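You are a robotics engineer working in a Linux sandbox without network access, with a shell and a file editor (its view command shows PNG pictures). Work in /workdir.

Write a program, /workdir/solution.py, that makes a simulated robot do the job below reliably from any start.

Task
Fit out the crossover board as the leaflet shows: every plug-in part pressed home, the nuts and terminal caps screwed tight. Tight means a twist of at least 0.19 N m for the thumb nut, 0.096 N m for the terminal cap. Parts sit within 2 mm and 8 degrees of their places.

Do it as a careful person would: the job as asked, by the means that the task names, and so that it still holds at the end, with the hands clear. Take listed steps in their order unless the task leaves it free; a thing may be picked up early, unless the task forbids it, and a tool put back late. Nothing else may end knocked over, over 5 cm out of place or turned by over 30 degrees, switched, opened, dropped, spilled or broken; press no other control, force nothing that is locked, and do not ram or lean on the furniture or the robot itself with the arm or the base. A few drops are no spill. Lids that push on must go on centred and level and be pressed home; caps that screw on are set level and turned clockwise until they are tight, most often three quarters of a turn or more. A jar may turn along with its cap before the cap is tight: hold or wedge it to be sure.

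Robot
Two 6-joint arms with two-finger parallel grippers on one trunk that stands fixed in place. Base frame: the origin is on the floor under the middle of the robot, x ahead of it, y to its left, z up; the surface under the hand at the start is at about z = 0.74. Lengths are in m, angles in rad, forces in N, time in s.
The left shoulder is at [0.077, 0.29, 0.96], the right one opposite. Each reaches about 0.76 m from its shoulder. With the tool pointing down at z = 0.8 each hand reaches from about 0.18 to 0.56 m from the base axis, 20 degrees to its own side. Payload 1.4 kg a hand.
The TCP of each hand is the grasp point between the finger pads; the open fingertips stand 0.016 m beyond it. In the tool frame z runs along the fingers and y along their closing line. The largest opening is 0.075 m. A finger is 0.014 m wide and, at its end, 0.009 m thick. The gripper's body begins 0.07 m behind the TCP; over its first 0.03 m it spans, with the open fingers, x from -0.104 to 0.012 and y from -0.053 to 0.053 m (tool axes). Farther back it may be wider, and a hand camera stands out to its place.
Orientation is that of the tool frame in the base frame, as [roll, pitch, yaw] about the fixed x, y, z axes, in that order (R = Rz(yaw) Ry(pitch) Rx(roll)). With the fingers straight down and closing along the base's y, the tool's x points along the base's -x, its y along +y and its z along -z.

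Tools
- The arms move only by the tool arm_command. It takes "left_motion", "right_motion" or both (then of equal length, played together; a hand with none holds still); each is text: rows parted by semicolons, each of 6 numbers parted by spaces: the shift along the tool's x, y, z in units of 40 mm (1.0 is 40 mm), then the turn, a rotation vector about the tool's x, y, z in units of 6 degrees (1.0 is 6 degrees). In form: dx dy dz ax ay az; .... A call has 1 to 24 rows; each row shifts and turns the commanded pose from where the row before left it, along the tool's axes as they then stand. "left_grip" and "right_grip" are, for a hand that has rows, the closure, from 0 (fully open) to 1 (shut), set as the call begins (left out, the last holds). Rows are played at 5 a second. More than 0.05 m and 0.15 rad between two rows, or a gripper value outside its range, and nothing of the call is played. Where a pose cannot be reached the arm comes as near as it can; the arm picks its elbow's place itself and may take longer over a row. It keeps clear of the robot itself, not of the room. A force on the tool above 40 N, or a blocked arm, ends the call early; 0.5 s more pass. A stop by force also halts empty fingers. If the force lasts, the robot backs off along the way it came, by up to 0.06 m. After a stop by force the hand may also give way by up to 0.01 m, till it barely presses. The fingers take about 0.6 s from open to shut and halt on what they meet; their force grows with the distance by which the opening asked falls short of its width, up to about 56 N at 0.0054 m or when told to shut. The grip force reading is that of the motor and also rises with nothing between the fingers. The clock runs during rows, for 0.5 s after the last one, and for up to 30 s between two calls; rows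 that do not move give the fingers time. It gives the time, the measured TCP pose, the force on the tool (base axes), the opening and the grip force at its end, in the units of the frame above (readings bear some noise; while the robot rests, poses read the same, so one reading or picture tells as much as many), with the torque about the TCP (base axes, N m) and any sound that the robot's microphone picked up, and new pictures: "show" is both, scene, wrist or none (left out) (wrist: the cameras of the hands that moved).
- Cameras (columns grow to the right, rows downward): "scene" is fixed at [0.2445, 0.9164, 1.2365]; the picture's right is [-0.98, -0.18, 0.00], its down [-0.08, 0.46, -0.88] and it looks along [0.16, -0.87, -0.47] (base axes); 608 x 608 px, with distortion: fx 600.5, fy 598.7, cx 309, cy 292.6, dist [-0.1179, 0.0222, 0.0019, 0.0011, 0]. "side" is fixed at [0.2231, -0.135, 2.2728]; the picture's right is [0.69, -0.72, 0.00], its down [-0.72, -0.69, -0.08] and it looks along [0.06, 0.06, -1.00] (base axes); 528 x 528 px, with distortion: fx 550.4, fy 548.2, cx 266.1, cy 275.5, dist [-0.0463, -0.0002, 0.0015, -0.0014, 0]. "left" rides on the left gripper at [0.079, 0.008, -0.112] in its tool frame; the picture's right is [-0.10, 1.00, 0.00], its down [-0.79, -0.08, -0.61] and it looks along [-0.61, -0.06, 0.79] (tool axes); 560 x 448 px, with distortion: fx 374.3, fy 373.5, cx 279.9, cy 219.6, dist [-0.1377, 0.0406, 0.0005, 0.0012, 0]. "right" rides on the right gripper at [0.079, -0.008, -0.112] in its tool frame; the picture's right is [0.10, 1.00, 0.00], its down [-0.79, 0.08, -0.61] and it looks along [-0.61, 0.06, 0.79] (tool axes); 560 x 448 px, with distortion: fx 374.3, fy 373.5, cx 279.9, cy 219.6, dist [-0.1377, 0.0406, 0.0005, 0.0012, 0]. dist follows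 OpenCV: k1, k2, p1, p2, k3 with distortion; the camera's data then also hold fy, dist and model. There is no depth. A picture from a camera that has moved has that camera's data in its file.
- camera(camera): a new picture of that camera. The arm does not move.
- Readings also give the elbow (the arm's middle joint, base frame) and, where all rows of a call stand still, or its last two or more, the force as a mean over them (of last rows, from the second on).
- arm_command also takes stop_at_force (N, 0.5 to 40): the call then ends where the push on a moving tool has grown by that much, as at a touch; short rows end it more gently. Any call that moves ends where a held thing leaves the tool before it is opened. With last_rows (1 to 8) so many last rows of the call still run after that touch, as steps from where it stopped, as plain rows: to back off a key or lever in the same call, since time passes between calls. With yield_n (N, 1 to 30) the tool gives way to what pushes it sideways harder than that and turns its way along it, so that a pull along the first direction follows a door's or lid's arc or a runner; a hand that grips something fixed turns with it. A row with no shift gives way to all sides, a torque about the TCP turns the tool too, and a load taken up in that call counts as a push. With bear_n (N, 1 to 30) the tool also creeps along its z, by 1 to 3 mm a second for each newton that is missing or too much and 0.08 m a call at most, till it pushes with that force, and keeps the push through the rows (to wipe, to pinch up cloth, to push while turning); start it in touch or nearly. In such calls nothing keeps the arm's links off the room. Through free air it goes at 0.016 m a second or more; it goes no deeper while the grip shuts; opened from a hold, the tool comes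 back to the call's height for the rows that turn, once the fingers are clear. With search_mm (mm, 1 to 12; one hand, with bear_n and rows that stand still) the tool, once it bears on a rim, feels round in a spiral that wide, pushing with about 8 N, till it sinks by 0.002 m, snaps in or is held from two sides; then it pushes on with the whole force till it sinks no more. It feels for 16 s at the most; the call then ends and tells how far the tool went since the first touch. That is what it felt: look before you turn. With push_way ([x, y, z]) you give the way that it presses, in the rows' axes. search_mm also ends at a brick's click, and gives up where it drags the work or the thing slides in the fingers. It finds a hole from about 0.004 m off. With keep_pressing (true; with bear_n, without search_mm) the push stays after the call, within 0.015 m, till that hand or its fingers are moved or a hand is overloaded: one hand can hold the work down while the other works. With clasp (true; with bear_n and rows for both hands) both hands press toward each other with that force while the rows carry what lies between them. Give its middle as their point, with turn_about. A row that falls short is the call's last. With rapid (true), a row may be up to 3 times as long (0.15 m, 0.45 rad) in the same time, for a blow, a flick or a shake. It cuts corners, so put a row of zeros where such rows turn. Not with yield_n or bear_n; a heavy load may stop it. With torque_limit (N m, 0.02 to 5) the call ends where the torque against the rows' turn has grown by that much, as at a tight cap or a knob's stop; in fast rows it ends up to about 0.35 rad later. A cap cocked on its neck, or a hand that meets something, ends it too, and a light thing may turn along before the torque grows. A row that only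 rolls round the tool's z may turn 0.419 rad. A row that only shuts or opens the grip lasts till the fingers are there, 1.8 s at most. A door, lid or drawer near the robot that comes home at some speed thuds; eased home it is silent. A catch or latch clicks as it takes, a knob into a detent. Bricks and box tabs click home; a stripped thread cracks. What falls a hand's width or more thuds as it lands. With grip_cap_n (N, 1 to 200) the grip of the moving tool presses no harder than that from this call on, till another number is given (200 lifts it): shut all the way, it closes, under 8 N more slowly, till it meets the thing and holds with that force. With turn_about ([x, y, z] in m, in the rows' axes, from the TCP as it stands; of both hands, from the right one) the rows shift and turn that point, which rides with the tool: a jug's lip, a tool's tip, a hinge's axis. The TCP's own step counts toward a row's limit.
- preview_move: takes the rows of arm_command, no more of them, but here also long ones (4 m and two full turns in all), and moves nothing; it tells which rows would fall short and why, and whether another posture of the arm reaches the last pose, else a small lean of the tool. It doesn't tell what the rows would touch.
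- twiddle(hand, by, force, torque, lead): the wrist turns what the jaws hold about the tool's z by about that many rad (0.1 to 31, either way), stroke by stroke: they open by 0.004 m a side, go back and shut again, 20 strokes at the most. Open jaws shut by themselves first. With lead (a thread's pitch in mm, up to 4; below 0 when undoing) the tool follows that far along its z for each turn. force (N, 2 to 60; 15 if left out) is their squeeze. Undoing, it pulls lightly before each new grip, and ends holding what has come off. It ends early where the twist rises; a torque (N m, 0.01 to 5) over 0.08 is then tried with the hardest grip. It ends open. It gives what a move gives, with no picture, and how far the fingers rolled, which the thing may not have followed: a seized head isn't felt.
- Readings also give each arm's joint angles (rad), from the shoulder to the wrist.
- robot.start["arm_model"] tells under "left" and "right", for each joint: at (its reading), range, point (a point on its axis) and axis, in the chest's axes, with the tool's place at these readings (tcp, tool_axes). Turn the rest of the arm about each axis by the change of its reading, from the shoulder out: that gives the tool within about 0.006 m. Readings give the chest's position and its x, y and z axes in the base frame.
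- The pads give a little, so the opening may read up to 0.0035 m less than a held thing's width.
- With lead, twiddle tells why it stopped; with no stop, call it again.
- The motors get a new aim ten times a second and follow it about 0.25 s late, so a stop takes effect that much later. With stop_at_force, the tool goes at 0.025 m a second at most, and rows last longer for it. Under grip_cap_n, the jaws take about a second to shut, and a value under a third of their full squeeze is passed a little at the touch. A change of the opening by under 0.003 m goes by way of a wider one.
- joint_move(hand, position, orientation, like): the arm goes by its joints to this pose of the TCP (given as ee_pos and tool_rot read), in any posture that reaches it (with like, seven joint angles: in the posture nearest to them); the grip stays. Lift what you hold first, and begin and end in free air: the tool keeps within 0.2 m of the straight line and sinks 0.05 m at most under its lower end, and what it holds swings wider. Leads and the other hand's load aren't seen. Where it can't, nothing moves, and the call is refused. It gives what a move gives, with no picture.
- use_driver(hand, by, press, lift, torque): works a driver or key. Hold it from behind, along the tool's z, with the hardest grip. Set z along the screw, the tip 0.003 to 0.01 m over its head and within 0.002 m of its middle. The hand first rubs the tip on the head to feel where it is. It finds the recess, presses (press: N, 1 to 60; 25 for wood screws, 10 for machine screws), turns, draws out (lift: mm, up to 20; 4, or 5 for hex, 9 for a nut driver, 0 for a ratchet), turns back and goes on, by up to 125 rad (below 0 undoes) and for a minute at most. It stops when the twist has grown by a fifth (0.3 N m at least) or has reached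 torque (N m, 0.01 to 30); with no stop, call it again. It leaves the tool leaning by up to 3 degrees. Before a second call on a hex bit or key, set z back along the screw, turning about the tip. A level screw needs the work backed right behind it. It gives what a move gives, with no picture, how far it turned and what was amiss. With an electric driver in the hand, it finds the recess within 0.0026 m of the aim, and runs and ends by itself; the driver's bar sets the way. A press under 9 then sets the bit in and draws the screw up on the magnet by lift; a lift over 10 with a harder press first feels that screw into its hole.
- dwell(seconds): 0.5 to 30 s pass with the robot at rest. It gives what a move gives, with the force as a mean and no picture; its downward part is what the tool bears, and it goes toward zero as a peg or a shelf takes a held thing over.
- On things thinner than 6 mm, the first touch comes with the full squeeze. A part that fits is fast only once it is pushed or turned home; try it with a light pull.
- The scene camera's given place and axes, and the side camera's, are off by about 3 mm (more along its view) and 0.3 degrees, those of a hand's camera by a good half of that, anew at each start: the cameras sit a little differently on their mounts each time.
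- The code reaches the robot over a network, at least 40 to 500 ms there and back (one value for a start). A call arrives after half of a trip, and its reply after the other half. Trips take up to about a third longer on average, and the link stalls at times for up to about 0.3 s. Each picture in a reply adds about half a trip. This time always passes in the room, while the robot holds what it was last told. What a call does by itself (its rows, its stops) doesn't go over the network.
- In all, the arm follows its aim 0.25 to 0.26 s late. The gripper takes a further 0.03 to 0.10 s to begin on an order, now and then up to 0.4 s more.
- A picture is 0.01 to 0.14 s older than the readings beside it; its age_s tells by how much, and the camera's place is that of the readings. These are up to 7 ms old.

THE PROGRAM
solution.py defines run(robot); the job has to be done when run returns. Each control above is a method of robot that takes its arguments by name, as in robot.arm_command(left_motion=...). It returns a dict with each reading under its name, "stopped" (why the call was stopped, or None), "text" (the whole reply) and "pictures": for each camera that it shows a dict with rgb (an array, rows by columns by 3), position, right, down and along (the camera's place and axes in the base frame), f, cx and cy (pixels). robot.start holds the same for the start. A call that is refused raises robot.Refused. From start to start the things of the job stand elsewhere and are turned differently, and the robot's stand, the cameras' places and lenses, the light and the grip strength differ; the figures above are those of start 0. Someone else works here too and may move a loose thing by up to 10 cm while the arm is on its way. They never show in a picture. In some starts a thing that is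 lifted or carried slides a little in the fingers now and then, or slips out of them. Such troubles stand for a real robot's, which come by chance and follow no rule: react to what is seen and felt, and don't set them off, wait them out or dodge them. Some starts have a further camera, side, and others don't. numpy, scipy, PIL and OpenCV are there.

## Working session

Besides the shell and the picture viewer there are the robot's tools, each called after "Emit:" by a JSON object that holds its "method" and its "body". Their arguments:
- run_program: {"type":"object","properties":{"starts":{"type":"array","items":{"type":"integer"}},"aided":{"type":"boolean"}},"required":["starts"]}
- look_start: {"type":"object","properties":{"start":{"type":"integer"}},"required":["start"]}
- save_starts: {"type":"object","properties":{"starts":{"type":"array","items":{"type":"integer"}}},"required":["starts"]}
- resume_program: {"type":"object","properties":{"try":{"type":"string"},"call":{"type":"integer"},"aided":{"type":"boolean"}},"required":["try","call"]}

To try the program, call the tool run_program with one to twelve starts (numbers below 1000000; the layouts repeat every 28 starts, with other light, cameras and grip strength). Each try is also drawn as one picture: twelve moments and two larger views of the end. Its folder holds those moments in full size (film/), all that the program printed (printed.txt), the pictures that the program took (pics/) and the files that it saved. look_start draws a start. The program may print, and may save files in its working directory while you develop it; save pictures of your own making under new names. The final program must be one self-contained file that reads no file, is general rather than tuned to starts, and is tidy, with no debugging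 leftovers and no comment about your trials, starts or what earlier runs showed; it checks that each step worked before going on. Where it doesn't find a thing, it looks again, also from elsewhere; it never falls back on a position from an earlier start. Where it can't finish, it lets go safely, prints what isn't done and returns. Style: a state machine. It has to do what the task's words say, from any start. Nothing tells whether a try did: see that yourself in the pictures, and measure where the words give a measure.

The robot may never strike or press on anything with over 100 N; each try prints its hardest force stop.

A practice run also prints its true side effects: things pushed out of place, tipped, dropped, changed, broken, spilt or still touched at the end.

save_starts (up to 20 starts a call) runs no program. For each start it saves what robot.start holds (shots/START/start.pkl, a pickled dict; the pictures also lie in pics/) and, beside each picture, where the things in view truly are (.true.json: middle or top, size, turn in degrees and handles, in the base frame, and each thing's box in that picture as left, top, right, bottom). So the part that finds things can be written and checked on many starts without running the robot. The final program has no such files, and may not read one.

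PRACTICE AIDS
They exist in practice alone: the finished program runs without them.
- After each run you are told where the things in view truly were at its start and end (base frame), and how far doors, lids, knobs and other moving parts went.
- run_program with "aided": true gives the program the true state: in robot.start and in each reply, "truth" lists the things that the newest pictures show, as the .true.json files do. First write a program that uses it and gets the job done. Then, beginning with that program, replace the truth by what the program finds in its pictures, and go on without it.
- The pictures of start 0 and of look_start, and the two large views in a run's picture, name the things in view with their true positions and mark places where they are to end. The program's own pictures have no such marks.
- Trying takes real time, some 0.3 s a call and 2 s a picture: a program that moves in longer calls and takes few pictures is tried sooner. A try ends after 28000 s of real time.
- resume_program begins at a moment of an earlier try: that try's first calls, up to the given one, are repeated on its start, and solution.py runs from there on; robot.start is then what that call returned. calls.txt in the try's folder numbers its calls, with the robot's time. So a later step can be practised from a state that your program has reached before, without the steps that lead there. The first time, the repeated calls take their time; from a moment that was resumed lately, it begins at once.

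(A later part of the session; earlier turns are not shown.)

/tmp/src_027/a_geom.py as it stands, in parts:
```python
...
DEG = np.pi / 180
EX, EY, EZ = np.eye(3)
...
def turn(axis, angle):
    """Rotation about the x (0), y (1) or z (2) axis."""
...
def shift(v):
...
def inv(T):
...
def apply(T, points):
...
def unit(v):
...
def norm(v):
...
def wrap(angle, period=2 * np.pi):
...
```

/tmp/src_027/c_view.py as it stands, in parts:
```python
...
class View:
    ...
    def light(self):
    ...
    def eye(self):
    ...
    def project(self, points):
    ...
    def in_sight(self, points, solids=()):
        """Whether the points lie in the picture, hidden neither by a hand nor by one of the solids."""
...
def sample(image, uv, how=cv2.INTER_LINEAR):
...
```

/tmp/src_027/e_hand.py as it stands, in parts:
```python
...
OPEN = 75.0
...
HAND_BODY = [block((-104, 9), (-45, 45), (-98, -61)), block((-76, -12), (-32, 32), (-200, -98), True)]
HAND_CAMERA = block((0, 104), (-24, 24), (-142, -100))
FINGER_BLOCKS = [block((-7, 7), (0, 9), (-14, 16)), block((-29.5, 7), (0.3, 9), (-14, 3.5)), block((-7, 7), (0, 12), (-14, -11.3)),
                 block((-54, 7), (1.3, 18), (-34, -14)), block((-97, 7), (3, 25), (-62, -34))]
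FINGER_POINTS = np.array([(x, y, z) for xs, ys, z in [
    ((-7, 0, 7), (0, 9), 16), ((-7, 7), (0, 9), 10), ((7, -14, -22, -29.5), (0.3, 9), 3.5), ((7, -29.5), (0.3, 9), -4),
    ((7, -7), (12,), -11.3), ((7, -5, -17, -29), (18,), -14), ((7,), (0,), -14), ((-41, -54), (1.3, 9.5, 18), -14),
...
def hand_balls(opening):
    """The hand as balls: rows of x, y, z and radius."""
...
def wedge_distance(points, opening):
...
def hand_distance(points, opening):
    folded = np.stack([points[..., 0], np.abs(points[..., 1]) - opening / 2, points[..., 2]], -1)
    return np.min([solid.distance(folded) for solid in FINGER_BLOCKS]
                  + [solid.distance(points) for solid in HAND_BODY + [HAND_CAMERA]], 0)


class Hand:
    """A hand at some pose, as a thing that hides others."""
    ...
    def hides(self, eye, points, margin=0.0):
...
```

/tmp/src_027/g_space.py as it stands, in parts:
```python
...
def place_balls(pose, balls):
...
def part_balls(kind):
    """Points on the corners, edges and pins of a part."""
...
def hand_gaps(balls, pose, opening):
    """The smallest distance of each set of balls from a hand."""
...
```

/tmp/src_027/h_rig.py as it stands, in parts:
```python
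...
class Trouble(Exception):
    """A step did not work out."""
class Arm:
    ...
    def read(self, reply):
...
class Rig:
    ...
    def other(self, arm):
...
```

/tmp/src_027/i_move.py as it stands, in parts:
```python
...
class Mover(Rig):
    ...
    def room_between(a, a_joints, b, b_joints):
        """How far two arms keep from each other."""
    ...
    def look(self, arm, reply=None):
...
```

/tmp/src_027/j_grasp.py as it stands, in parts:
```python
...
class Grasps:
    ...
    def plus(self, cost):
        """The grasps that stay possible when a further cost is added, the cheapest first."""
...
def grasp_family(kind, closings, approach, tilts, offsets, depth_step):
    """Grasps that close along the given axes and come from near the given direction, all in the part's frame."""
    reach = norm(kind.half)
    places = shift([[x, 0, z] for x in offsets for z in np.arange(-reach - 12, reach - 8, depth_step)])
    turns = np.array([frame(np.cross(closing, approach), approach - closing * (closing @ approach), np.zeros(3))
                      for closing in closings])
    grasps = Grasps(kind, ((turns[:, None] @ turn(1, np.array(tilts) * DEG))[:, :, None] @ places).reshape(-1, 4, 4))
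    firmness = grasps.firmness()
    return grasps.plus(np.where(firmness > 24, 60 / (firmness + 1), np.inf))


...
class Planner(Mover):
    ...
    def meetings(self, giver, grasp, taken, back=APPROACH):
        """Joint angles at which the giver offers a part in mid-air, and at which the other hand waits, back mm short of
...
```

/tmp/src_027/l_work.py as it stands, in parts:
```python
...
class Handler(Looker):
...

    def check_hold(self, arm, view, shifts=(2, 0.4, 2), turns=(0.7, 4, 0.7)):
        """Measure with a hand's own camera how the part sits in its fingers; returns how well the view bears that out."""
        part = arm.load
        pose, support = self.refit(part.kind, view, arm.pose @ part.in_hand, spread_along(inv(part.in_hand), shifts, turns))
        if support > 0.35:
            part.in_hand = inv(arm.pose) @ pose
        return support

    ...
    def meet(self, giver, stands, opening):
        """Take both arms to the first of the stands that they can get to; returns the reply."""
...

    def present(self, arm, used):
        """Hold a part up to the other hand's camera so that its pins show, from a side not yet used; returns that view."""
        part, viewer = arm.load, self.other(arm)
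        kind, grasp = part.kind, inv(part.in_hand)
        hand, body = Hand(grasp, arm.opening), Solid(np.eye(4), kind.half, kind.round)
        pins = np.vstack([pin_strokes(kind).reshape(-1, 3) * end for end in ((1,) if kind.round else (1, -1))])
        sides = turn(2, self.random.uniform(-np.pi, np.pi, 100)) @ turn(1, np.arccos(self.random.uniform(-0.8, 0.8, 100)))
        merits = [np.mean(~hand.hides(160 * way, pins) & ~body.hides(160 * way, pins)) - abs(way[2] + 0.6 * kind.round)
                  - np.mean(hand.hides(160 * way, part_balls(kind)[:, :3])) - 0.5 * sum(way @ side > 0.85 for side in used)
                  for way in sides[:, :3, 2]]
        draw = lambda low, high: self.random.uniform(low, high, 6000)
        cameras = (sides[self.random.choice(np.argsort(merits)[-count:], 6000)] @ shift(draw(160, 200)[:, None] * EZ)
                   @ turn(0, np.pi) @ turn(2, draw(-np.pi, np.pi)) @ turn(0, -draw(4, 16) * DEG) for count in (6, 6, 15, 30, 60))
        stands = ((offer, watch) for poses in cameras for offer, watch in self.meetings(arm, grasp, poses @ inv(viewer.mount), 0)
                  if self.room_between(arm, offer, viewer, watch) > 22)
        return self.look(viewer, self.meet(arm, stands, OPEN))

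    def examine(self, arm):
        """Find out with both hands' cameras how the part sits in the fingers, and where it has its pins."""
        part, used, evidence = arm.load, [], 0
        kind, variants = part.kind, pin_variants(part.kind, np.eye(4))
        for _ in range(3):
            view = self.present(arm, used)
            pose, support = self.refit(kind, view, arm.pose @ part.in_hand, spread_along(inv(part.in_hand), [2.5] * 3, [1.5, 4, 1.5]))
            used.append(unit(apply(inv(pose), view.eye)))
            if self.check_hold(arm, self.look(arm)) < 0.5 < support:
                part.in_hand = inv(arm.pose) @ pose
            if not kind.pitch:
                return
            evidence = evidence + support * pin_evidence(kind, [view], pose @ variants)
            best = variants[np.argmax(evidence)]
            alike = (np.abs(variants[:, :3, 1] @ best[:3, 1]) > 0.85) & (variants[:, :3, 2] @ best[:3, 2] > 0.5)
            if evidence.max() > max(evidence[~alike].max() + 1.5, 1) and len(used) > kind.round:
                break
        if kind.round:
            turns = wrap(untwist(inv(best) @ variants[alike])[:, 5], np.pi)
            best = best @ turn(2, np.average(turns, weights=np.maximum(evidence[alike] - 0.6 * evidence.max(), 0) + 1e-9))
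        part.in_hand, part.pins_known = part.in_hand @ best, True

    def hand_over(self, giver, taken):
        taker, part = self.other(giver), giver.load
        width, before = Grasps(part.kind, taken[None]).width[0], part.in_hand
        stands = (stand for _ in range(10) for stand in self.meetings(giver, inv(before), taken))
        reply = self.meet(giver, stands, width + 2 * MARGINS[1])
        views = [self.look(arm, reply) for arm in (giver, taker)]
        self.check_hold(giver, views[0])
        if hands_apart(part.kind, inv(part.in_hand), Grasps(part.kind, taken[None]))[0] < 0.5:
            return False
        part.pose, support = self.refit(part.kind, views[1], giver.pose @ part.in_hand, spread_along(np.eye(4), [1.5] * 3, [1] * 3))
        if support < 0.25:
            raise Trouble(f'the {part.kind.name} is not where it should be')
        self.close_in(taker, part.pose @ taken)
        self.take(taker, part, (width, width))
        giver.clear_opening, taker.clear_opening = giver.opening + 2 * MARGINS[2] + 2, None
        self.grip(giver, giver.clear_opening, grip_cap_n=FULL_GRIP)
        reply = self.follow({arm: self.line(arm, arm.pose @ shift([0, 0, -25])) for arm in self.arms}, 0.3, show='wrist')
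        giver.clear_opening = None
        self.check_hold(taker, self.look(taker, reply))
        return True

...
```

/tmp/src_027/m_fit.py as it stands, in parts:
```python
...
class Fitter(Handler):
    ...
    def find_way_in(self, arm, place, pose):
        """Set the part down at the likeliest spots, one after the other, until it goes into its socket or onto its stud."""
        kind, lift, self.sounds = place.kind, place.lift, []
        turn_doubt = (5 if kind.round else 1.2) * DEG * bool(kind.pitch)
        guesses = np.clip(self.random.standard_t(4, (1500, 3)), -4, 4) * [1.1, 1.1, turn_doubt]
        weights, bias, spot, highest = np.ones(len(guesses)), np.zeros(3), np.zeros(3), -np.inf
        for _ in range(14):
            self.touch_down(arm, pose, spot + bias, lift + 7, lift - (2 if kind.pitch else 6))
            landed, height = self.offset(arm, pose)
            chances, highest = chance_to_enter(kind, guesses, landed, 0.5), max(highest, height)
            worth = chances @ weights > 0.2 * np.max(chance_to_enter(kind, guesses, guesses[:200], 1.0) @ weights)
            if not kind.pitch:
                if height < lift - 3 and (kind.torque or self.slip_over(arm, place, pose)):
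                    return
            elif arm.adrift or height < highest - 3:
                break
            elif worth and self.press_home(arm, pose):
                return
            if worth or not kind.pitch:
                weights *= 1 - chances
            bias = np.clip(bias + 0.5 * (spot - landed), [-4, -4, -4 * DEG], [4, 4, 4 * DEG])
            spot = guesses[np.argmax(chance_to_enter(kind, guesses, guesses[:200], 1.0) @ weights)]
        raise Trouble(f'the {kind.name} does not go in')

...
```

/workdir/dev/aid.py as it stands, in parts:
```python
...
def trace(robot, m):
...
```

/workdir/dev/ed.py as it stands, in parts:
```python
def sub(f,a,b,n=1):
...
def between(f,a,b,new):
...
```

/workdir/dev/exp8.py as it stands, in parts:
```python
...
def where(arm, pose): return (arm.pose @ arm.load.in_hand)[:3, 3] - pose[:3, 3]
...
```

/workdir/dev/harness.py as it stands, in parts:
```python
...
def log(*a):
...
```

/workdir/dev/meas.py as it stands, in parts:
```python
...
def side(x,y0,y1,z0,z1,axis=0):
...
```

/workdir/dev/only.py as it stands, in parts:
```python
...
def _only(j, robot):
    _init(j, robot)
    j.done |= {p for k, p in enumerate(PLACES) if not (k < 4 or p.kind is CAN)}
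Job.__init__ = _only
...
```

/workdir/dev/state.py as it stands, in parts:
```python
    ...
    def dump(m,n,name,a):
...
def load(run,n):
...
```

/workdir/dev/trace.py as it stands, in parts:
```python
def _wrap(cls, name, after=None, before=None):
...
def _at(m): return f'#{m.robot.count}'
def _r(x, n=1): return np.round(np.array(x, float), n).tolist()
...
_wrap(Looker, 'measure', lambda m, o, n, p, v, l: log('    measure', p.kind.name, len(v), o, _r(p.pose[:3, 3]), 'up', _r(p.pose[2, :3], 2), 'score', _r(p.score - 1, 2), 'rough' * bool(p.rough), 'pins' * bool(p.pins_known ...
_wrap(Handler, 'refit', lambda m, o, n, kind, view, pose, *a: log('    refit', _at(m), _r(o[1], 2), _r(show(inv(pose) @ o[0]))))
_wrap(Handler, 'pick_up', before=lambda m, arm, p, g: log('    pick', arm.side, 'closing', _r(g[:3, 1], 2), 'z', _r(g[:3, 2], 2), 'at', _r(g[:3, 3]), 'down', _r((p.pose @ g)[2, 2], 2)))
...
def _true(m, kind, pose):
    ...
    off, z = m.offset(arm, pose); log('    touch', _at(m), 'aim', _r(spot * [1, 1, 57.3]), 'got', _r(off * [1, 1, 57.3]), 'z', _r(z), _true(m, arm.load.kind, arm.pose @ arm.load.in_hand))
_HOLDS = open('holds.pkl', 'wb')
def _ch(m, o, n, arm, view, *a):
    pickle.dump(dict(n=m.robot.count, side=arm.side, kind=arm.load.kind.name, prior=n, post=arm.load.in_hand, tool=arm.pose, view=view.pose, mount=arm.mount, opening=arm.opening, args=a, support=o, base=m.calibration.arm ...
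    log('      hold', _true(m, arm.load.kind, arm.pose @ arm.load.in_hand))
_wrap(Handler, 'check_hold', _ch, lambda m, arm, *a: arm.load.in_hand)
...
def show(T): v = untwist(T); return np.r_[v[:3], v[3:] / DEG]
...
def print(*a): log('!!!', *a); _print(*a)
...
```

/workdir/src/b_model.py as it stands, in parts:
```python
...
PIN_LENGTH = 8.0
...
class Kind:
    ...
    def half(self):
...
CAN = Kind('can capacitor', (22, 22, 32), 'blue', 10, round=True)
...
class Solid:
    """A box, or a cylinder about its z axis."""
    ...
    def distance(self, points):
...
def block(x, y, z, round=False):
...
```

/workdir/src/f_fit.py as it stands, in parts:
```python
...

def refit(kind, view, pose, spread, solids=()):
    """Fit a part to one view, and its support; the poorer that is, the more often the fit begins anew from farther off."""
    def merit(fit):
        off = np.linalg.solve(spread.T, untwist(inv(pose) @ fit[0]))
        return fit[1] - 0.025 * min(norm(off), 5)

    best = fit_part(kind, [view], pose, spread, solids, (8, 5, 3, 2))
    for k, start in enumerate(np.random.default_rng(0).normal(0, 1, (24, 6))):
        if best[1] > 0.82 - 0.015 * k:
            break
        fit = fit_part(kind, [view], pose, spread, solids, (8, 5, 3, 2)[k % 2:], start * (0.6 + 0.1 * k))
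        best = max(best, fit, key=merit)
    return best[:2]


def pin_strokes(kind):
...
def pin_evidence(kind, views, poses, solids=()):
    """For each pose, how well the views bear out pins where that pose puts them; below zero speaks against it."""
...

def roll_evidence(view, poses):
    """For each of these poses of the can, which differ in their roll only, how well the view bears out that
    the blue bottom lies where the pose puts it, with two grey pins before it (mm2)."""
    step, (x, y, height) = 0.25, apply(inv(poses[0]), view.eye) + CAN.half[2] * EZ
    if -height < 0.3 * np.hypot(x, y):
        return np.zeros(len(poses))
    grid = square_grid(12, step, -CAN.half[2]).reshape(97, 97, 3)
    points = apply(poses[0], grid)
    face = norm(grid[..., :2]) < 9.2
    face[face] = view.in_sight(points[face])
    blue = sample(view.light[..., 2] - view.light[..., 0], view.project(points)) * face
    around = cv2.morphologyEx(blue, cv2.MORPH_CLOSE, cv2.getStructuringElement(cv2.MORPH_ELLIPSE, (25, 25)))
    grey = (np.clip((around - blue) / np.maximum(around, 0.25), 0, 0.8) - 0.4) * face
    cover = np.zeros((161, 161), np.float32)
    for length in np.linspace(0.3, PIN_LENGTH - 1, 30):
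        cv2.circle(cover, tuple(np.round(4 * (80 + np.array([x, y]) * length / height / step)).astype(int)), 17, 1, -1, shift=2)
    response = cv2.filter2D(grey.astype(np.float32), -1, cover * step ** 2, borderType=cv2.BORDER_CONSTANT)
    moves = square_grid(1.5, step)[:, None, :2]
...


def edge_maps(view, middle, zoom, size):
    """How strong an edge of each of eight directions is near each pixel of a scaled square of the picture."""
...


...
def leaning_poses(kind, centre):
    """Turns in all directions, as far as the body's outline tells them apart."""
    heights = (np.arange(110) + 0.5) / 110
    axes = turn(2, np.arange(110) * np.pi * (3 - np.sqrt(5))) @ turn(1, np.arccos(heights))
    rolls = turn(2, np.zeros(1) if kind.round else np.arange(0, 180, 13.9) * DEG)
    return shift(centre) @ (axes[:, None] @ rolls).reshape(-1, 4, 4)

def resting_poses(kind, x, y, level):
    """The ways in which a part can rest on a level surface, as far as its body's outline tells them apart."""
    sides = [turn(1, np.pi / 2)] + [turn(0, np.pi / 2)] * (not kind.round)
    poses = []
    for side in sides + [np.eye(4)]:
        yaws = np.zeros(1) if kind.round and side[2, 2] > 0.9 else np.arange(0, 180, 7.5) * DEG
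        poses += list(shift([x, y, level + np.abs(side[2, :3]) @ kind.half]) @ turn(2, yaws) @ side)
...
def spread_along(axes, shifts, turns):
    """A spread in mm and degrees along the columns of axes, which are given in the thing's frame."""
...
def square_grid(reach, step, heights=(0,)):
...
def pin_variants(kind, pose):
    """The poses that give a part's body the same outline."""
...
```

View /workdir/dev/t.png

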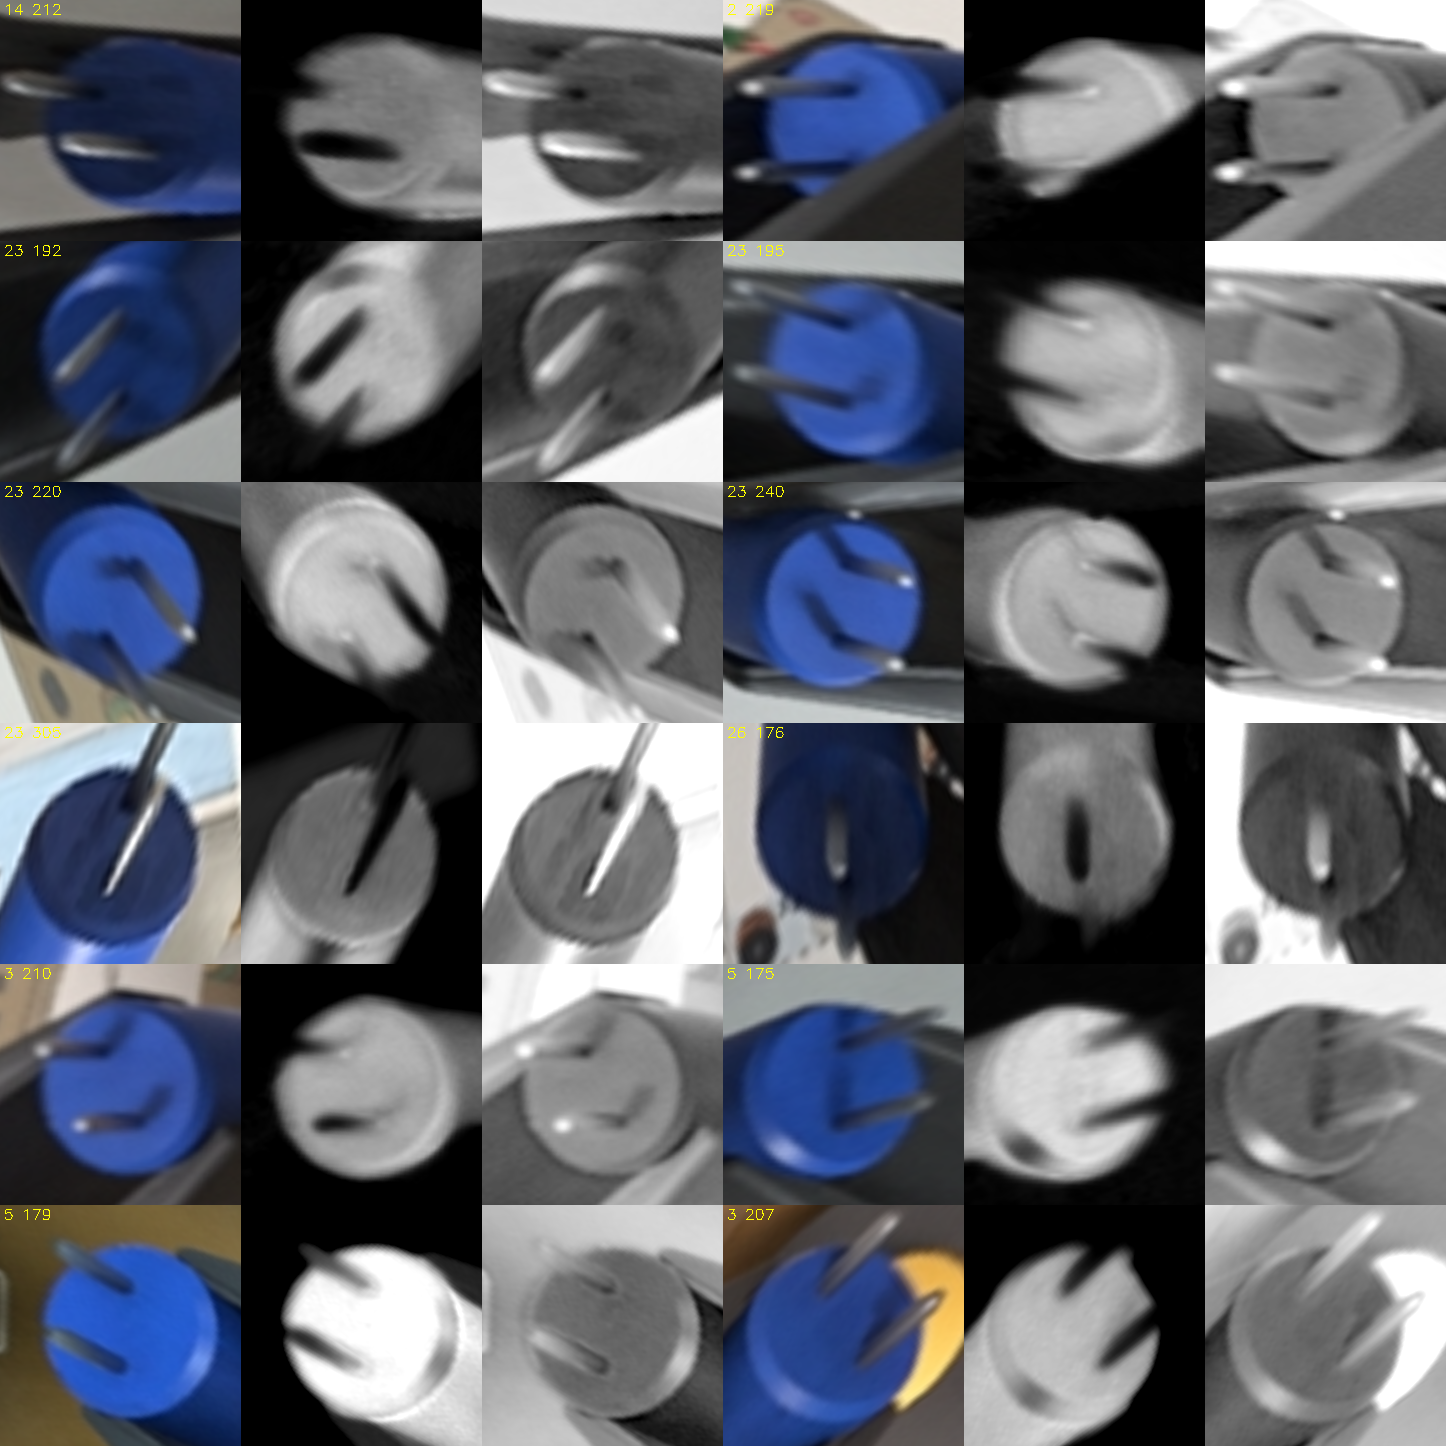

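```bash
cd /workdir; python dev/state.py 027_start23 208 234 | tail -2; cat > dev/t68.py <<'E'
from cs import *
import state
for n in (208,234):
    m=state.load('027_start23',n);L,R=m.arms
    rel=inv(L.pose)@R.pose
    print('taker in giver frame',rel[:3,3],'axes x',rel[:3,0],'y',rel[:3,1],'z',rel[:3,2],L.opening,R.opening)
    for s in (1,-1):
        pts=np.array([[x,s*(R.opening/2+y),z] for x in (-7,7) for y in (0,) for z in (16,)])
        print('  taker tips',np.round(apply(rel,pts),1).tolist())
    print('  can',L.load.in_hand[:3,3],L.load.in_hand[:3,2])
    print('  blocks',hand_gaps(place_balls(rel,hand_balls(R.opening)),np.eye(4),L.opening),hand_gaps(place_balls(inv(rel),hand_balls(L.opening)),np.eye(4),R.opening),'wedge',wedge_distance(apply(rel,hand_balls(R.opening)[:,:3]),L.opening).min())
E
cd dev; python t68.py
```

```text
DECIDE: the fingers have missed the can capacitor
saved 234 
taker in giver frame [-25.7  -0.6  15.8] axes x [-0.  0. -1.] y [-0.  1.  0.] z [ 1.  0. -0.] 20.0 24.1
  taker tips [[-10.2, 12.2, 22.6], [-10.3, 12.2, 8.6]]
  taker tips [[-9.1, -11.9, 22.6], [-9.2, -11.9, 8.6]]
  can [-5.9 -0.1 10.3] [-1.  -0.   0.2]
  blocks 2.1356949788087647 1.7976678444118974 wedge -1.6139999341900968
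taker in giver frame [-26.    0.2  14.4] axes x [ 0.1 -0.1 -1. ] y [-0.   1.  -0.1] z [1.  0.  0.1] 20.0 24.1
  taker tips [[-11.0, 13.2, 21.8], [-10.0, 12.5, 7.8]]
  taker tips [[-10.2, -10.8, 23.1], [-9.2, -11.6, 9.2]]
  can [-6.  -0.2 10.4] [-1.  -0.   0.2]
  blocks 2.1861185203741478 1.9527098981885374 wedge -1.5081313218614336
```

```bash
cd /workdir; cat > /tmp/e.py <<'E'
import sys;sys.path.insert(0,'/workdir/dev')
from ed import *
sub('e_hand.py','''((-7, 0, 7), (0, 9), 16), ((-7, 7), (0, 9), 10), (''','''((-7, 0, 7), (0, 9), 16), ((-7, 7), (0, 9), 10), ((-11.5,), (0, 4.5), 8.5), (''')
sub('e_hand.py','''                  + [solid.distance(points) for solid in HAND_BODY + [HAND_CAMERA]], 0)''','''                  + [solid.distance(points) for solid in HAND_BODY + [HAND_CAMERA]], 0)''')
sub('e_hand.py','''                 block((-54, 7), (1.3, 18), (-34, -14)), block((-97, 7), (3, 25), (-62, -34))]''','''                 block((-54, 7), (1.3, 18), (-34, -14)), block((-97, 7), (3, 25), (-62, -34)),
                 Solid(shift([-8.6, 2.5, 6.2]) @ turn(1, 42 * DEG), [3.8, 2.5, 7.5])]''')
between('f_fit.py','def roll_evidence(','def edge_maps(','''def roll_evidence(view, pose, rolls):
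    """For each roll of the can, how well a view from below shows the grey tips of its pins before its blue bottom;
    None if the view shows the lid instead."""
    step, eye = 0.25, apply(inv(pose), view.eye) + CAN.half[2] * EZ
    grid = square_grid(14, step, -CAN.half[2]).reshape(113, 113, 3)
    face = norm(grid[..., :2]) < 10
    face[face] = view.in_sight(apply(pose, grid[face]))
    blue = sample(view.light[..., 2] - view.light[..., 0], view.project(apply(pose, grid))) * face
    if face.sum() > 1500 and np.median(blue[face]) < 0.2:
        return None
    around = cv2.morphologyEx(blue, cv2.MORPH_CLOSE, cv2.getStructuringElement(cv2.MORPH_ELLIPSE, (25, 25)))
    grey = cv2.GaussianBlur((around - blue) / np.maximum(around, 0.25) * face, (0, 0), 0.6 / step)
    tips = np.outer(np.linspace(0.55, 0.9, 4) * PIN_LENGTH / eye[2], eye[:2])
    moves = square_grid(1.5, step)[:, None, None, :2]
    rows = CAN.pitch / 2 * rolls[:, None, :2, 1]
    first, second = (sample(grey, 56 + (tips + moves + side * rows) / step).mean(-1) for side in (1, -1))
    return (np.sqrt(first * second) - 0.02 * norm(moves[..., 0, :]) ** 2).max(0)


''')
sub('f_fit.py','''    heights = (np.arange(110) + 0.5) / 110
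    axes = turn(2, np.arange(110) * np.pi * (3 - np.sqrt(5))) @ turn(1, np.arccos(heights))
''','''    steps = np.arange(-110 * (kind is CAN), 110)
    axes = turn(2, steps * np.pi * (3 - np.sqrt(5))) @ turn(1, np.arccos((steps + 0.5) / 110))
''')
sub('f_fit.py','''    sides = [turn(1, np.pi / 2)] + [turn(0, np.pi / 2)] * (not kind.round)
''','''    sides = [turn(1, np.pi / 2)] + [turn(0, np.pi / 2)] * (not kind.round) + [turn(1, -np.pi / 2), turn(1, np.pi)] * (kind is CAN)
''')
sub('f_fit.py','kind.round and side[2, 2] > 0.9','kind.round and abs(side[2, 2]) > 0.9')
between('l_work.py','    def refit(','    def check_hold','')
s=open('/workdir/src/l_work.py').read().replace('self.refit(','refit(');open('/workdir/src/l_work.py','w').write(s)
between('l_work.py','    def present(','    def hand_over','''    def present(self, arm, used):
        """Hold a part up to the other hand's camera so that its pins show, from a side not yet used; returns that view.

        The can is shown from nearly straight below, other parts from about their own level."""
        part, viewer = arm.load, self.other(arm)
        kind, grasp = part.kind, inv(part.in_hand)
        hand, body = Hand(grasp, arm.opening), Solid(np.eye(4), kind.half, kind.round)
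        pins = np.vstack([pin_strokes(kind).reshape(-1, 3) * end for end in ((1,) if kind.round else (1, -1))])
        best, leeway = (165 * DEG, 15 * DEG) if kind is CAN else (90 * DEG, 53 * DEG)
        slants = self.random.uniform(-1, 1, 100)
        sides = turn(2, self.random.uniform(-np.pi, np.pi, 100)) @ turn(1, best + leeway * slants)
        merits = [np.mean(~hand.hides(160 * way, pins) & ~body.hides(160 * way, pins)) - 0.8 * abs(slant) * leeway
                  - np.mean(hand.hides(160 * way, part_balls(kind)[:, :3])) - 0.5 * sum(norm(way - side) < 0.6 * leeway for side in used)
                  for way, slant in zip(sides[:, :3, 2], slants)]
        draw = lambda low, high: self.random.uniform(low, high, 6000)
        cameras = (sides[self.random.choice(np.argsort(merits)[-count:], 6000)] @ shift(draw(160, 200)[:, None] * EZ)
                   @ turn(0, np.pi) @ turn(2, draw(-np.pi, np.pi)) @ turn(0, -draw(4, 16) * DEG) for count in (6, 6, 15, 30, 60))
        stands = ((offer, watch) for poses in cameras for offer, watch in self.meetings(arm, grasp, poses @ inv(viewer.mount), 0)
                  if self.room_between(arm, offer, viewer, watch) > 22)
        return self.look(viewer, self.meet(arm, stands, OPEN))

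    def showings(self, arm, count):
        """Views of a held part from several sides, each with the part's pose in it and its support; they also correct the hold."""
        part, used = arm.load, []
        for _ in range(count):
            view = self.present(arm, used)
            held = self.check_hold(arm, self.look(arm))
            pose, support = refit(part.kind, view, arm.pose @ part.in_hand, spread_along(inv(part.in_hand), [2.5] * 3, [1, 2 if held > 0.5 else 5, 1]))
            if held < 0.5 < support:
                part.in_hand = inv(arm.pose) @ pose
            used.append(unit(apply(inv(pose), view.eye)))
            yield view, pose, support

    def find_roll(self, arm):
        """Turn the can's pose in the hand so that it has its pins where two views of its bottom agree that they are."""
        part, angles, found = arm.load, np.arange(0, 180, 0.5) * DEG, []
        for view, pose, _ in self.showings(arm, 5):
            evidence = roll_evidence(view, pose, turn(2, angles))
            if evidence is None:
                part.in_hand, found = part.in_hand @ turn(0, np.pi), []
            elif evidence.max() > 0.15:
                roll = angles[np.argmax(evidence)]
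                near = [wrap(other - roll, np.pi) for other in found if abs(wrap(other - roll, np.pi)) < 4 * DEG]
                found.append(roll)
                if near:
                    part.in_hand = part.in_hand @ turn(2, roll + np.mean(near + [0]))
                    return
        raise Trouble('the pins of the can capacitor are not to be seen')

    def find_pins_end(self, arm):
        """Turn a box's pose in the hand so that it has its pins on the side where they are seen."""
        part, evidence = arm.load, 0
        variants = pin_variants(part.kind, np.eye(4))
        for view, pose, support in self.showings(arm, 3):
            evidence = evidence + support * pin_evidence(part.kind, [view], pose @ variants)
            if evidence.max() > max(np.sort(evidence)[-2] + 1.5, 1):
                break
        part.in_hand = part.in_hand @ variants[np.argmax(evidence)]

    def examine(self, arm):
        """Find out with both hands' cameras how the part sits in the fingers, and where it has its pins."""
        part = arm.load
        if part.kind is CAN:
            self.find_roll(arm)
        elif part.kind.pitch:
            self.find_pins_end(arm)
        else:
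            next(self.showings(arm, 1))
        part.pins_known = True

''')
sub('j_grasp.py','''    return grasps.plus(np.where(firmness > 24, 60 / (firmness + 1), np.inf))''','''    return grasps.plus(np.where(firmness > 24, (150 if kind is CAN else 60) / (firmness + 1), np.inf))''')
sub('m_fit.py','turn_doubt = (5 if kind.round else 1.2)','turn_doubt = (2.5 if kind.round else 1.2)')
sub('m_fit.py','for _ in range(14):','for _ in range(10):')
sub('dev/trace.py','''_wrap(Handler, 'refit', lambda m, o, n, kind, view, pose, *a: log('    refit', _at(m), _r(o[1], 2), _r(show(inv(pose) @ o[0]))))''','''_refit, _RIG, _FITS = refit, [], open('fits.pkl', 'wb')
_wrap(Rig, '__init__', lambda m, *a: _RIG.append(m))
def refit(kind, view, pose, spread, solids=()):
    o = _refit(kind, view, pose, spread, solids); m = _RIG[0]; arm = m.holder
    log('    refit', _at(m), _r(o[1], 2), _r(show(inv(pose) @ o[0])))
    base = m.calibration.arms['base']
    T = sorted([t for t in m.robot.last.get('truth') or [] if t['name'] == kind.name], key=lambda t: norm(apply(base, 1000 * np.array(t['centre'])) - pose[:3, 3]))
    pickle.dump(dict(n=m.robot.count, kind=kind.name, seq=getattr(view, 'seq', None), lens=dict(f=view.focal[0], fy=view.focal[1], cx=view.centre[0], cy=view.centre[1], dist=view.dist), view=view.pose, free=np.packbits(view.free), hands=[(h.pose, h.opening) for h in view.hands], prior=pose, spread=spread, post=o[0], support=o[1], tool=arm and arm.pose, own=bool(arm) and norm(view.eye - (arm.pose @ arm.mount)[:3, 3]) < 3, truth=T[0] if T else None, base=base, solids=[(s.pose, s.half, s.round) for s in solids]), _FITS); _FITS.flush()
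    return o
_roll = roll_evidence
def roll_evidence(view, pose, rolls):
    o = _roll(view, pose, rolls)
    log('      roll', None if o is None else (_r(o.max(), 2), np.argmax(o) / 2, _true(_RIG[0], CAN, pose @ rolls[np.argmax(o)])))
    return o''')
between('dev/trace.py',"_HOLDS = open","def _ch","")
between('dev/trace.py',"    pickle.dump(dict(n=m.robot.count, side=arm.side","    log('      hold'","")
sub('dev/only.py','not (k < 4 or p.kind is CAN)','p.kind is not CAN')
E
python /tmp/e.py; cat > dev/t69.py <<'E'
from cs import *
x,z=np.meshgrid(np.arange(-32,9,1.),np.arange(18,-6,-1.))
p=np.stack([x,0*x+12,z],-1)
for a,b in zip(hand_distance(p,20),wedge_distance(p,20)): print(''.join('#' if i<0 and j<0 else 'b' if i<0 else 'w' if j<0 else '.' for i,j in zip(a,b)))
E
cd dev; python t69.py; cd ..; python dev/build.py dev/harness.py dev/trace.py dev/only.py
```

```text
.........................................
.........................................
.........................................
..........................############b..
..........................############b..
.........................#############b..
........................##############b..
.......................###############b..
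......................################b..
.....................#################b..
....................b#################b..
....................##################b..
...................###################b..
..................####################b..
.................#####################b..
...bbbbbbbbbbbbb######################b..
...bbbbbbbbbbbb#######################b..
...bbbbbbbbbbb########################b..
...bbbbbbbbbb#########################b..
...bbbbbbbbb##########################b..
...bbbbbbbb###########################b..
...bbbbbbb############################b..
...bbbbbb#############################b..
...bbbbb##############################b..
2910 lines
```

Emit:
{"method": "run_program", "body": {"starts": [26,23,3,5,6,8], "aided": true}}

```text
start 26: the program ran to its end; ended at 290 s after 134 calls; force stops 0; side effects: none; picture: runs/028_start26/film.png
truly, at the start (base frame, m): large coil middle [0.29, -0.313, 0.753], turned 80.0 degrees; medium coil middle [0.304, -0.501, 0.751], turned -96.0 degrees; small coil middle [0.385, -0.378, 0.749], turned -74.0 degrees; film capacitor middle [0.421, 0.492, 0.748], turned -7.0 degrees; box capacitor middle [0.483, 0.157, 0.746], turned 165.0 degrees; film capacitor middle [0.257, 0.514, 0.748], turned -172.0 degrees; can capacitor middle [0.358, 0.174, 0.751], turned -34.0 degrees; cement resistor middle [0.479, 0.307, 0.746], turned -4.0 degrees; power resistor middle [0.242, 0.172, 0.746], turned 53.0 degrees; cement resistor middle [0.232, 0.26, 0.746], turned 82.0 degrees; tweeter fuse middle [0.475, 0.208, 0.745], turned 86.0 degrees; link plug middle [0.429, 0.294, 0.746], turned -42.0 degrees; load plug middle [0.248, 0.338, 0.749], turned -135.0 degrees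; thumb nut middle [0.321, -0.382, 0.746], turned -103.0 degrees; thumb nut middle [0.47, -0.136, 0.746], turned 173.0 degrees; thumb nut middle [0.451, -0.44, 0.746], turned -58.0 degrees
truly, at the end (base frame, m): large coil middle [0.29, -0.313, 0.753], turned 80.0 degrees; medium coil middle [0.304, -0.501, 0.751], turned -96.0 degrees; small coil middle [0.385, -0.378, 0.749], turned -74.0 degrees; film capacitor middle [0.421, 0.492, 0.748], turned -7.0 degrees; box capacitor middle [0.483, 0.157, 0.746], turned 165.0 degrees; film capacitor middle [0.257, 0.514, 0.748], turned -172.0 degrees; can capacitor middle [0.34, -0.065, 0.777], turned -90.0 degrees; cement resistor middle [0.479, 0.307, 0.746], turned -4.0 degrees; power resistor middle [0.242, 0.172, 0.746], turned 53.0 degrees; cement resistor middle [0.232, 0.26, 0.746], turned 82.0 degrees; tweeter fuse middle [0.475, 0.208, 0.745], turned 86.0 degrees; link plug middle [0.429, 0.294, 0.746], turned -42.0 degrees; load plug middle [0.248, 0.338, 0.749], turned -135.0 degrees; thumb nut middle [0.321, -0.382, 0.746], turned -103.0 degrees; thumb nut middle [0.47, -0.136, 0.746], turned 173.0 degrees; thumb nut middle [0.451, -0.44, 0.746], turned -58.0 degrees
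FIT: the can capacitor does not go in

start 23: the program ran to its end; ended at 209 s after 85 calls; force stops 0; side effects: none; picture: runs/028_start23/film.png
truly, at the start (base frame, m): large coil middle [0.463, -0.243, 0.753], turned -3.0 degrees; medium coil middle [0.355, -0.341, 0.751], turned -110.0 degrees; small coil middle [0.222, 0.164, 0.749], turned -2.0 degrees; film capacitor middle [0.445, 0.424, 0.748], turned 54.0 degrees; box capacitor middle [0.215, 0.045, 0.746], turned 170.0 degrees; film capacitor middle [0.289, 0.242, 0.752], turned 178.0 degrees; can capacitor middle [0.397, 0.534, 0.751], turned 29.0 degrees; cement resistor middle [0.249, 0.241, 0.746], turned -162.0 degrees; power resistor middle [0.359, 0.331, 0.746], turned 171.0 degrees; cement resistor middle [0.377, 0.579, 0.746], turned 32.0 degrees; tweeter fuse middle [0.245, 0.436, 0.745], turned -83.0 degrees; link plug middle [0.338, 0.408, 0.746], turned 28.0 degrees; load plug middle [0.256, 0.315, 0.749], turned 139.0 degrees; thumb nut middle [0.549, -0.293, 0.746], turned -156.0 degrees; thumb nut middle [0.255, -0.36, 0.746], turned -52.0 degrees; thumb nut middle [0.226, -0.281, 0.746], turned -119.0 degrees
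truly, at the end (base frame, m): large coil middle [0.463, -0.243, 0.753], turned -3.0 degrees; medium coil middle [0.355, -0.341, 0.751], turned -110.0 degrees; small coil middle [0.222, 0.164, 0.749], turned -2.0 degrees; film capacitor middle [0.445, 0.424, 0.748], turned 54.0 degrees; box capacitor middle [0.215, 0.045, 0.746], turned 170.0 degrees; film capacitor middle [0.289, 0.242, 0.752], turned 178.0 degrees; can capacitor middle [0.34, 0.035, 0.777], turned 90.0 degrees; cement resistor middle [0.249, 0.241, 0.746], turned -162.0 degrees; power resistor middle [0.359, 0.331, 0.746], turned 171.0 degrees; cement resistor middle [0.377, 0.579, 0.746], turned 32.0 degrees; tweeter fuse middle [0.245, 0.436, 0.745], turned -83.0 degrees; link plug middle [0.338, 0.408, 0.746], turned 28.0 degrees; load plug middle [0.256, 0.315, 0.749], turned 139.0 degrees; thumb nut middle [0.549, -0.293, 0.746], turned -156.0 degrees; thumb nut middle [0.255, -0.36, 0.746], turned -52.0 degrees; thumb nut middle [0.226, -0.281, 0.746], turned -119.0 degrees

start 3: the program ran to its end; ended at 187 s after 87 calls; force stops 0; side effects: none; picture: runs/028_start3/film.png
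truly, at the start (base frame, m): large coil middle [0.64, -0.314, 0.753], turned 80.0 degrees; medium coil middle [0.544, -0.162, 0.751], turned 134.0 degrees; small coil middle [0.44, -0.32, 0.749], turned 53.0 degrees; film capacitor middle [0.513, 0.195, 0.748], turned -33.0 degrees; box capacitor middle [0.278, -0.05, 0.746], turned 92.0 degrees; film capacitor middle [0.341, 0.517, 0.748], turned 28.0 degrees; can capacitor middle [0.299, 0.28, 0.751], turned 27.0 degrees; cement resistor middle [0.591, 0.22, 0.746], turned -61.0 degrees; power resistor middle [0.557, 0.418, 0.746], turned 30.0 degrees; cement resistor middle [0.405, 0.17, 0.746], turned -21.0 degrees; tweeter fuse middle [0.295, 0.366, 0.745], turned -21.0 degrees; link plug middle [0.514, 0.318, 0.746], turned -35.0 degrees; load plug middle [0.273, 0.049, 0.749], turned -173.0 degrees; thumb nut middle [0.539, -0.014, 0.746], turned -122.0 degrees; thumb nut middle [0.446, -0.224, 0.746], turned 32.0 degrees; thumb nut middle [0.374, -0.271, 0.746], turned 76.0 degrees
truly, at the end (base frame, m): large coil middle [0.64, -0.314, 0.753], turned 80.0 degrees; medium coil middle [0.544, -0.162, 0.751], turned 134.0 degrees; small coil middle [0.44, -0.32, 0.749], turned 53.0 degrees; film capacitor middle [0.513, 0.195, 0.748], turned -33.0 degrees; box capacitor middle [0.278, -0.05, 0.746], turned 92.0 degrees; film capacitor middle [0.341, 0.517, 0.748], turned 28.0 degrees; can capacitor middle [0.39, -0.065, 0.777], turned 90.0 degrees; cement resistor middle [0.591, 0.22, 0.746], turned -61.0 degrees; power resistor middle [0.557, 0.418, 0.746], turned 30.0 degrees; cement resistor middle [0.405, 0.17, 0.746], turned -21.0 degrees; tweeter fuse middle [0.295, 0.366, 0.745], turned -21.0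 degrees; link plug middle [0.514, 0.318, 0.746], turned -35.0 degrees; load plug middle [0.273, 0.049, 0.749], turned -173.0 degrees; thumb nut middle [0.539, -0.014, 0.746], turned -122.0 degrees; thumb nut middle [0.446, -0.224, 0.746], turned 32.0 degrees; thumb nut middle [0.374, -0.271, 0.746], turned 76.0 degrees

start 5: the program ran to its end; ended at 257 s after 106 calls; force stops 0; side effects: none; picture: runs/028_start5/film.png
truly, at the start (base frame, m): large coil middle [0.424, -0.6, 0.753], turned -139.0 degrees; medium coil middle [0.428, -0.453, 0.751], turned -34.0 degrees; small coil middle [0.51, -0.399, 0.749], turned 171.0 degrees; film capacitor middle [0.584, -0.056, 0.748], turned 174.0 degrees; box capacitor middle [0.618, 0.024, 0.746], turned 59.0 degrees; film capacitor middle [0.537, 0.096, 0.748], turned 2.0 degrees; can capacitor middle [0.582, 0.339, 0.751], turned 40.0 degrees; cement resistor middle [0.517, 0.427, 0.746], turned -165.0 degrees; power resistor middle [0.338, 0.203, 0.746], turned 49.0 degrees; cement resistor middle [0.367, 0.095, 0.75], turned 3.0 degrees; tweeter fuse middle [0.593, 0.195, 0.745], turned 179.0 degrees; link plug middle [0.341, 0.302, 0.746], turned 136.0 degrees; load plug middle [0.325, -0.034, 0.749], turned 85.0 degrees; thumb nut middle [0.362, -0.359, 0.746], turned 75.0 degrees; thumb nut middle [0.498, -0.297, 0.746], turned -4.0 degrees; thumb nut middle [0.588, -0.265, 0.746], turned -127.0 degrees
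truly, at the end (base frame, m): large coil middle [0.424, -0.6, 0.753], turned -139.0 degrees; medium coil middle [0.428, -0.453, 0.751], turned -34.0 degrees; small coil middle [0.51, -0.399, 0.749], turned 171.0 degrees; film capacitor middle [0.584, -0.056, 0.748], turned 174.0 degrees; box capacitor middle [0.618, 0.024, 0.746], turned 59.0 degrees; film capacitor middle [0.537, 0.096, 0.748], turned 2.0 degrees; can capacitor middle [0.44, -0.115, 0.777], turned -90.0 degrees; cement resistor middle [0.517, 0.427, 0.746], turned -165.0 degrees; power resistor middle [0.338, 0.203, 0.746], turned 49.0 degrees; cement resistor middle [0.367, 0.095, 0.75], turned 3.0 degrees; tweeter fuse middle [0.593, 0.195, 0.745], turned 179.0 degrees; link plug middle [0.341, 0.302, 0.746], turned 136.0 degrees; load plug middle [0.325, -0.034, 0.749], turned 85.0 degrees; thumb nut middle [0.362, -0.359, 0.746], turned 75.0 degrees; thumb nut middle [0.498, -0.297, 0.746], turned -4.0 degrees; thumb nut middle [0.588, -0.265, 0.746], turned -127.0 degrees
EXAMINE: a move was stopped in row 7 (left hand): the held thing left the tool; the commanded pose is now the measured one
EXAMINE: the hands cannot meet
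EXAMINE: the hands cannot meet

start 6: the program ran to its end; ended at 528 s after 226 calls; force stops 0; side effects: none; picture: runs/028_start6/film.png
truly, at the start (base frame, m): large coil middle [0.458, -0.332, 0.753], turned -93.0 degrees; medium coil middle [0.265, -0.172, 0.751], turned -29.0 degrees; small coil middle [0.706, -0.35, 0.749], turned -54.0 degrees; film capacitor middle [0.529, -0.037, 0.748], turned 106.0 degrees; box capacitor middle [0.295, 0.18, 0.746], turned -132.0 degrees; film capacitor middle [0.286, 0.264, 0.748], turned -19.0 degrees; can capacitor middle [0.493, 0.266, 0.751], turned -5.0 degrees; cement resistor middle [0.543, 0.309, 0.746], turned 121.0 degrees; power resistor middle [0.502, 0.398, 0.746], turned -4.0 degrees; cement resistor middle [0.288, 0.122, 0.746], turned 155.0 degrees; tweeter fuse middle [0.559, 0.41, 0.745], turned 166.0 degrees; link plug middle [0.625, 0.206, 0.746], turned 95.0 degrees; load plug middle [0.492, 0.106, 0.749], turned -31.0 degrees; thumb nut middle [0.361, -0.275, 0.746], turned 3.0 degrees; thumb nut middle [0.535, -0.312, 0.746], turned -10.0 degrees; thumb nut middle [0.388, -0.53, 0.746], turned 137.0 degrees
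truly, at the end (base frame, m): large coil middle [0.458, -0.332, 0.753], turned -93.0 degrees; medium coil middle [0.265, -0.172, 0.751], turned -29.0 degrees; small coil middle [0.706, -0.35, 0.749], turned -54.0 degrees; film capacitor middle [0.529, -0.037, 0.748], turned 106.0 degrees; box capacitor middle [0.295, 0.18, 0.746], turned -132.0 degrees; film capacitor middle [0.286, 0.264, 0.748], turned -19.0 degrees; can capacitor middle [0.39, -0.115, 0.777], turned 90.0 degrees; cement resistor middle [0.543, 0.309, 0.746], turned 121.0 degrees; power resistor middle [0.502, 0.398, 0.746], turned -4.0 degrees; cement resistor middle [0.288, 0.122, 0.746], turned 155.0 degrees; tweeter fuse middle [0.559, 0.41, 0.745], turned 166.0 degrees; link plug middle [0.625, 0.206, 0.746], turned 95.0 degrees; load plug middle [0.492, 0.106, 0.749], turned -31.0 degrees; thumb nut middle [0.361, -0.275, 0.746], turned 3.0 degrees; thumb nut middle [0.535, -0.312, 0.746], turned -10.0 degrees; thumb nut middle [0.388, -0.53, 0.746], turned 137.0 degrees
FIND_BOARD: an arm has been held up on its way
FIND_BOARD: an arm has been held up on its way
FIND_BOARD: an arm has been held up on its way
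FIND_BOARD: an arm has been held up on its way
FIND_BOARD: an arm has been held up on its way
EXAMINE: the hands cannot meet

start 8: the program ran to its end; ended at 214 s after 83 calls; force stops 0; side effects: none; picture: runs/028_start8/film.png
truly, at the start (base frame, m): large coil middle [0.413, -0.33, 0.753], turned -55.0 degrees; medium coil middle [0.362, -0.428, 0.751], turned -95.0 degrees; small coil middle [0.595, -0.045, 0.749], turned -113.0 degrees; film capacitor middle [0.588, 0.444, 0.748], turned 68.0 degrees; box capacitor middle [0.596, 0.194, 0.746], turned 88.0 degrees; film capacitor middle [0.328, 0.134, 0.755], turned -152.0 degrees; can capacitor middle [0.529, 0.283, 0.751], turned 147.0 degrees; cement resistor middle [0.347, 0.229, 0.746], turned 60.0 degrees; power resistor middle [0.614, 0.141, 0.746], turned 5.0 degrees; cement resistor middle [0.589, 0.263, 0.746], turned 94.0 degrees; tweeter fuse middle [0.628, 0.316, 0.745], turned 99.0 degrees; link plug middle [0.329, -0.026, 0.746], turned 27.0 degrees; load plug middle [0.473, 0.503, 0.749], turned -113.0 degrees; thumb nut middle [0.547, -0.243, 0.746], turned -54.0 degrees; thumb nut middle [0.633, -0.283, 0.746], turned 119.0 degrees; thumb nut middle [0.566, -0.476, 0.746], turned 89.0 degrees
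truly, at the end (base frame, m): large coil middle [0.413, -0.33, 0.753], turned -55.0 degrees; medium coil middle [0.362, -0.428, 0.751], turned -95.0 degrees; small coil middle [0.595, -0.045, 0.749], turned -113.0 degrees; film capacitor middle [0.588, 0.444, 0.748], turned 68.0 degrees; box capacitor middle [0.596, 0.194, 0.746], turned 88.0 degrees; film capacitor middle [0.328, 0.134, 0.755], turned -152.0 degrees; can capacitor middle [0.44, -0.065, 0.777], turned 90.0 degrees; cement resistor middle [0.347, 0.229, 0.746], turned 60.0 degrees; power resistor middle [0.614, 0.141, 0.746], turned 5.0 degrees; cement resistor middle [0.589, 0.263, 0.746], turned 94.0 degrees; tweeter fuse middle [0.628, 0.316, 0.745], turned 99.0 degrees; link plug middle [0.329, -0.026, 0.746], turned 27.0 degrees; load plug middle [0.473, 0.503, 0.749], turned -113.0 degrees; thumb nut middle [0.547, -0.243, 0.746], turned -54.0 degrees; thumb nut middle [0.633, -0.283, 0.746], turned 119.0 degrees; thumb nut middle [0.566, -0.476, 0.746], turned 89.0 degrees
```

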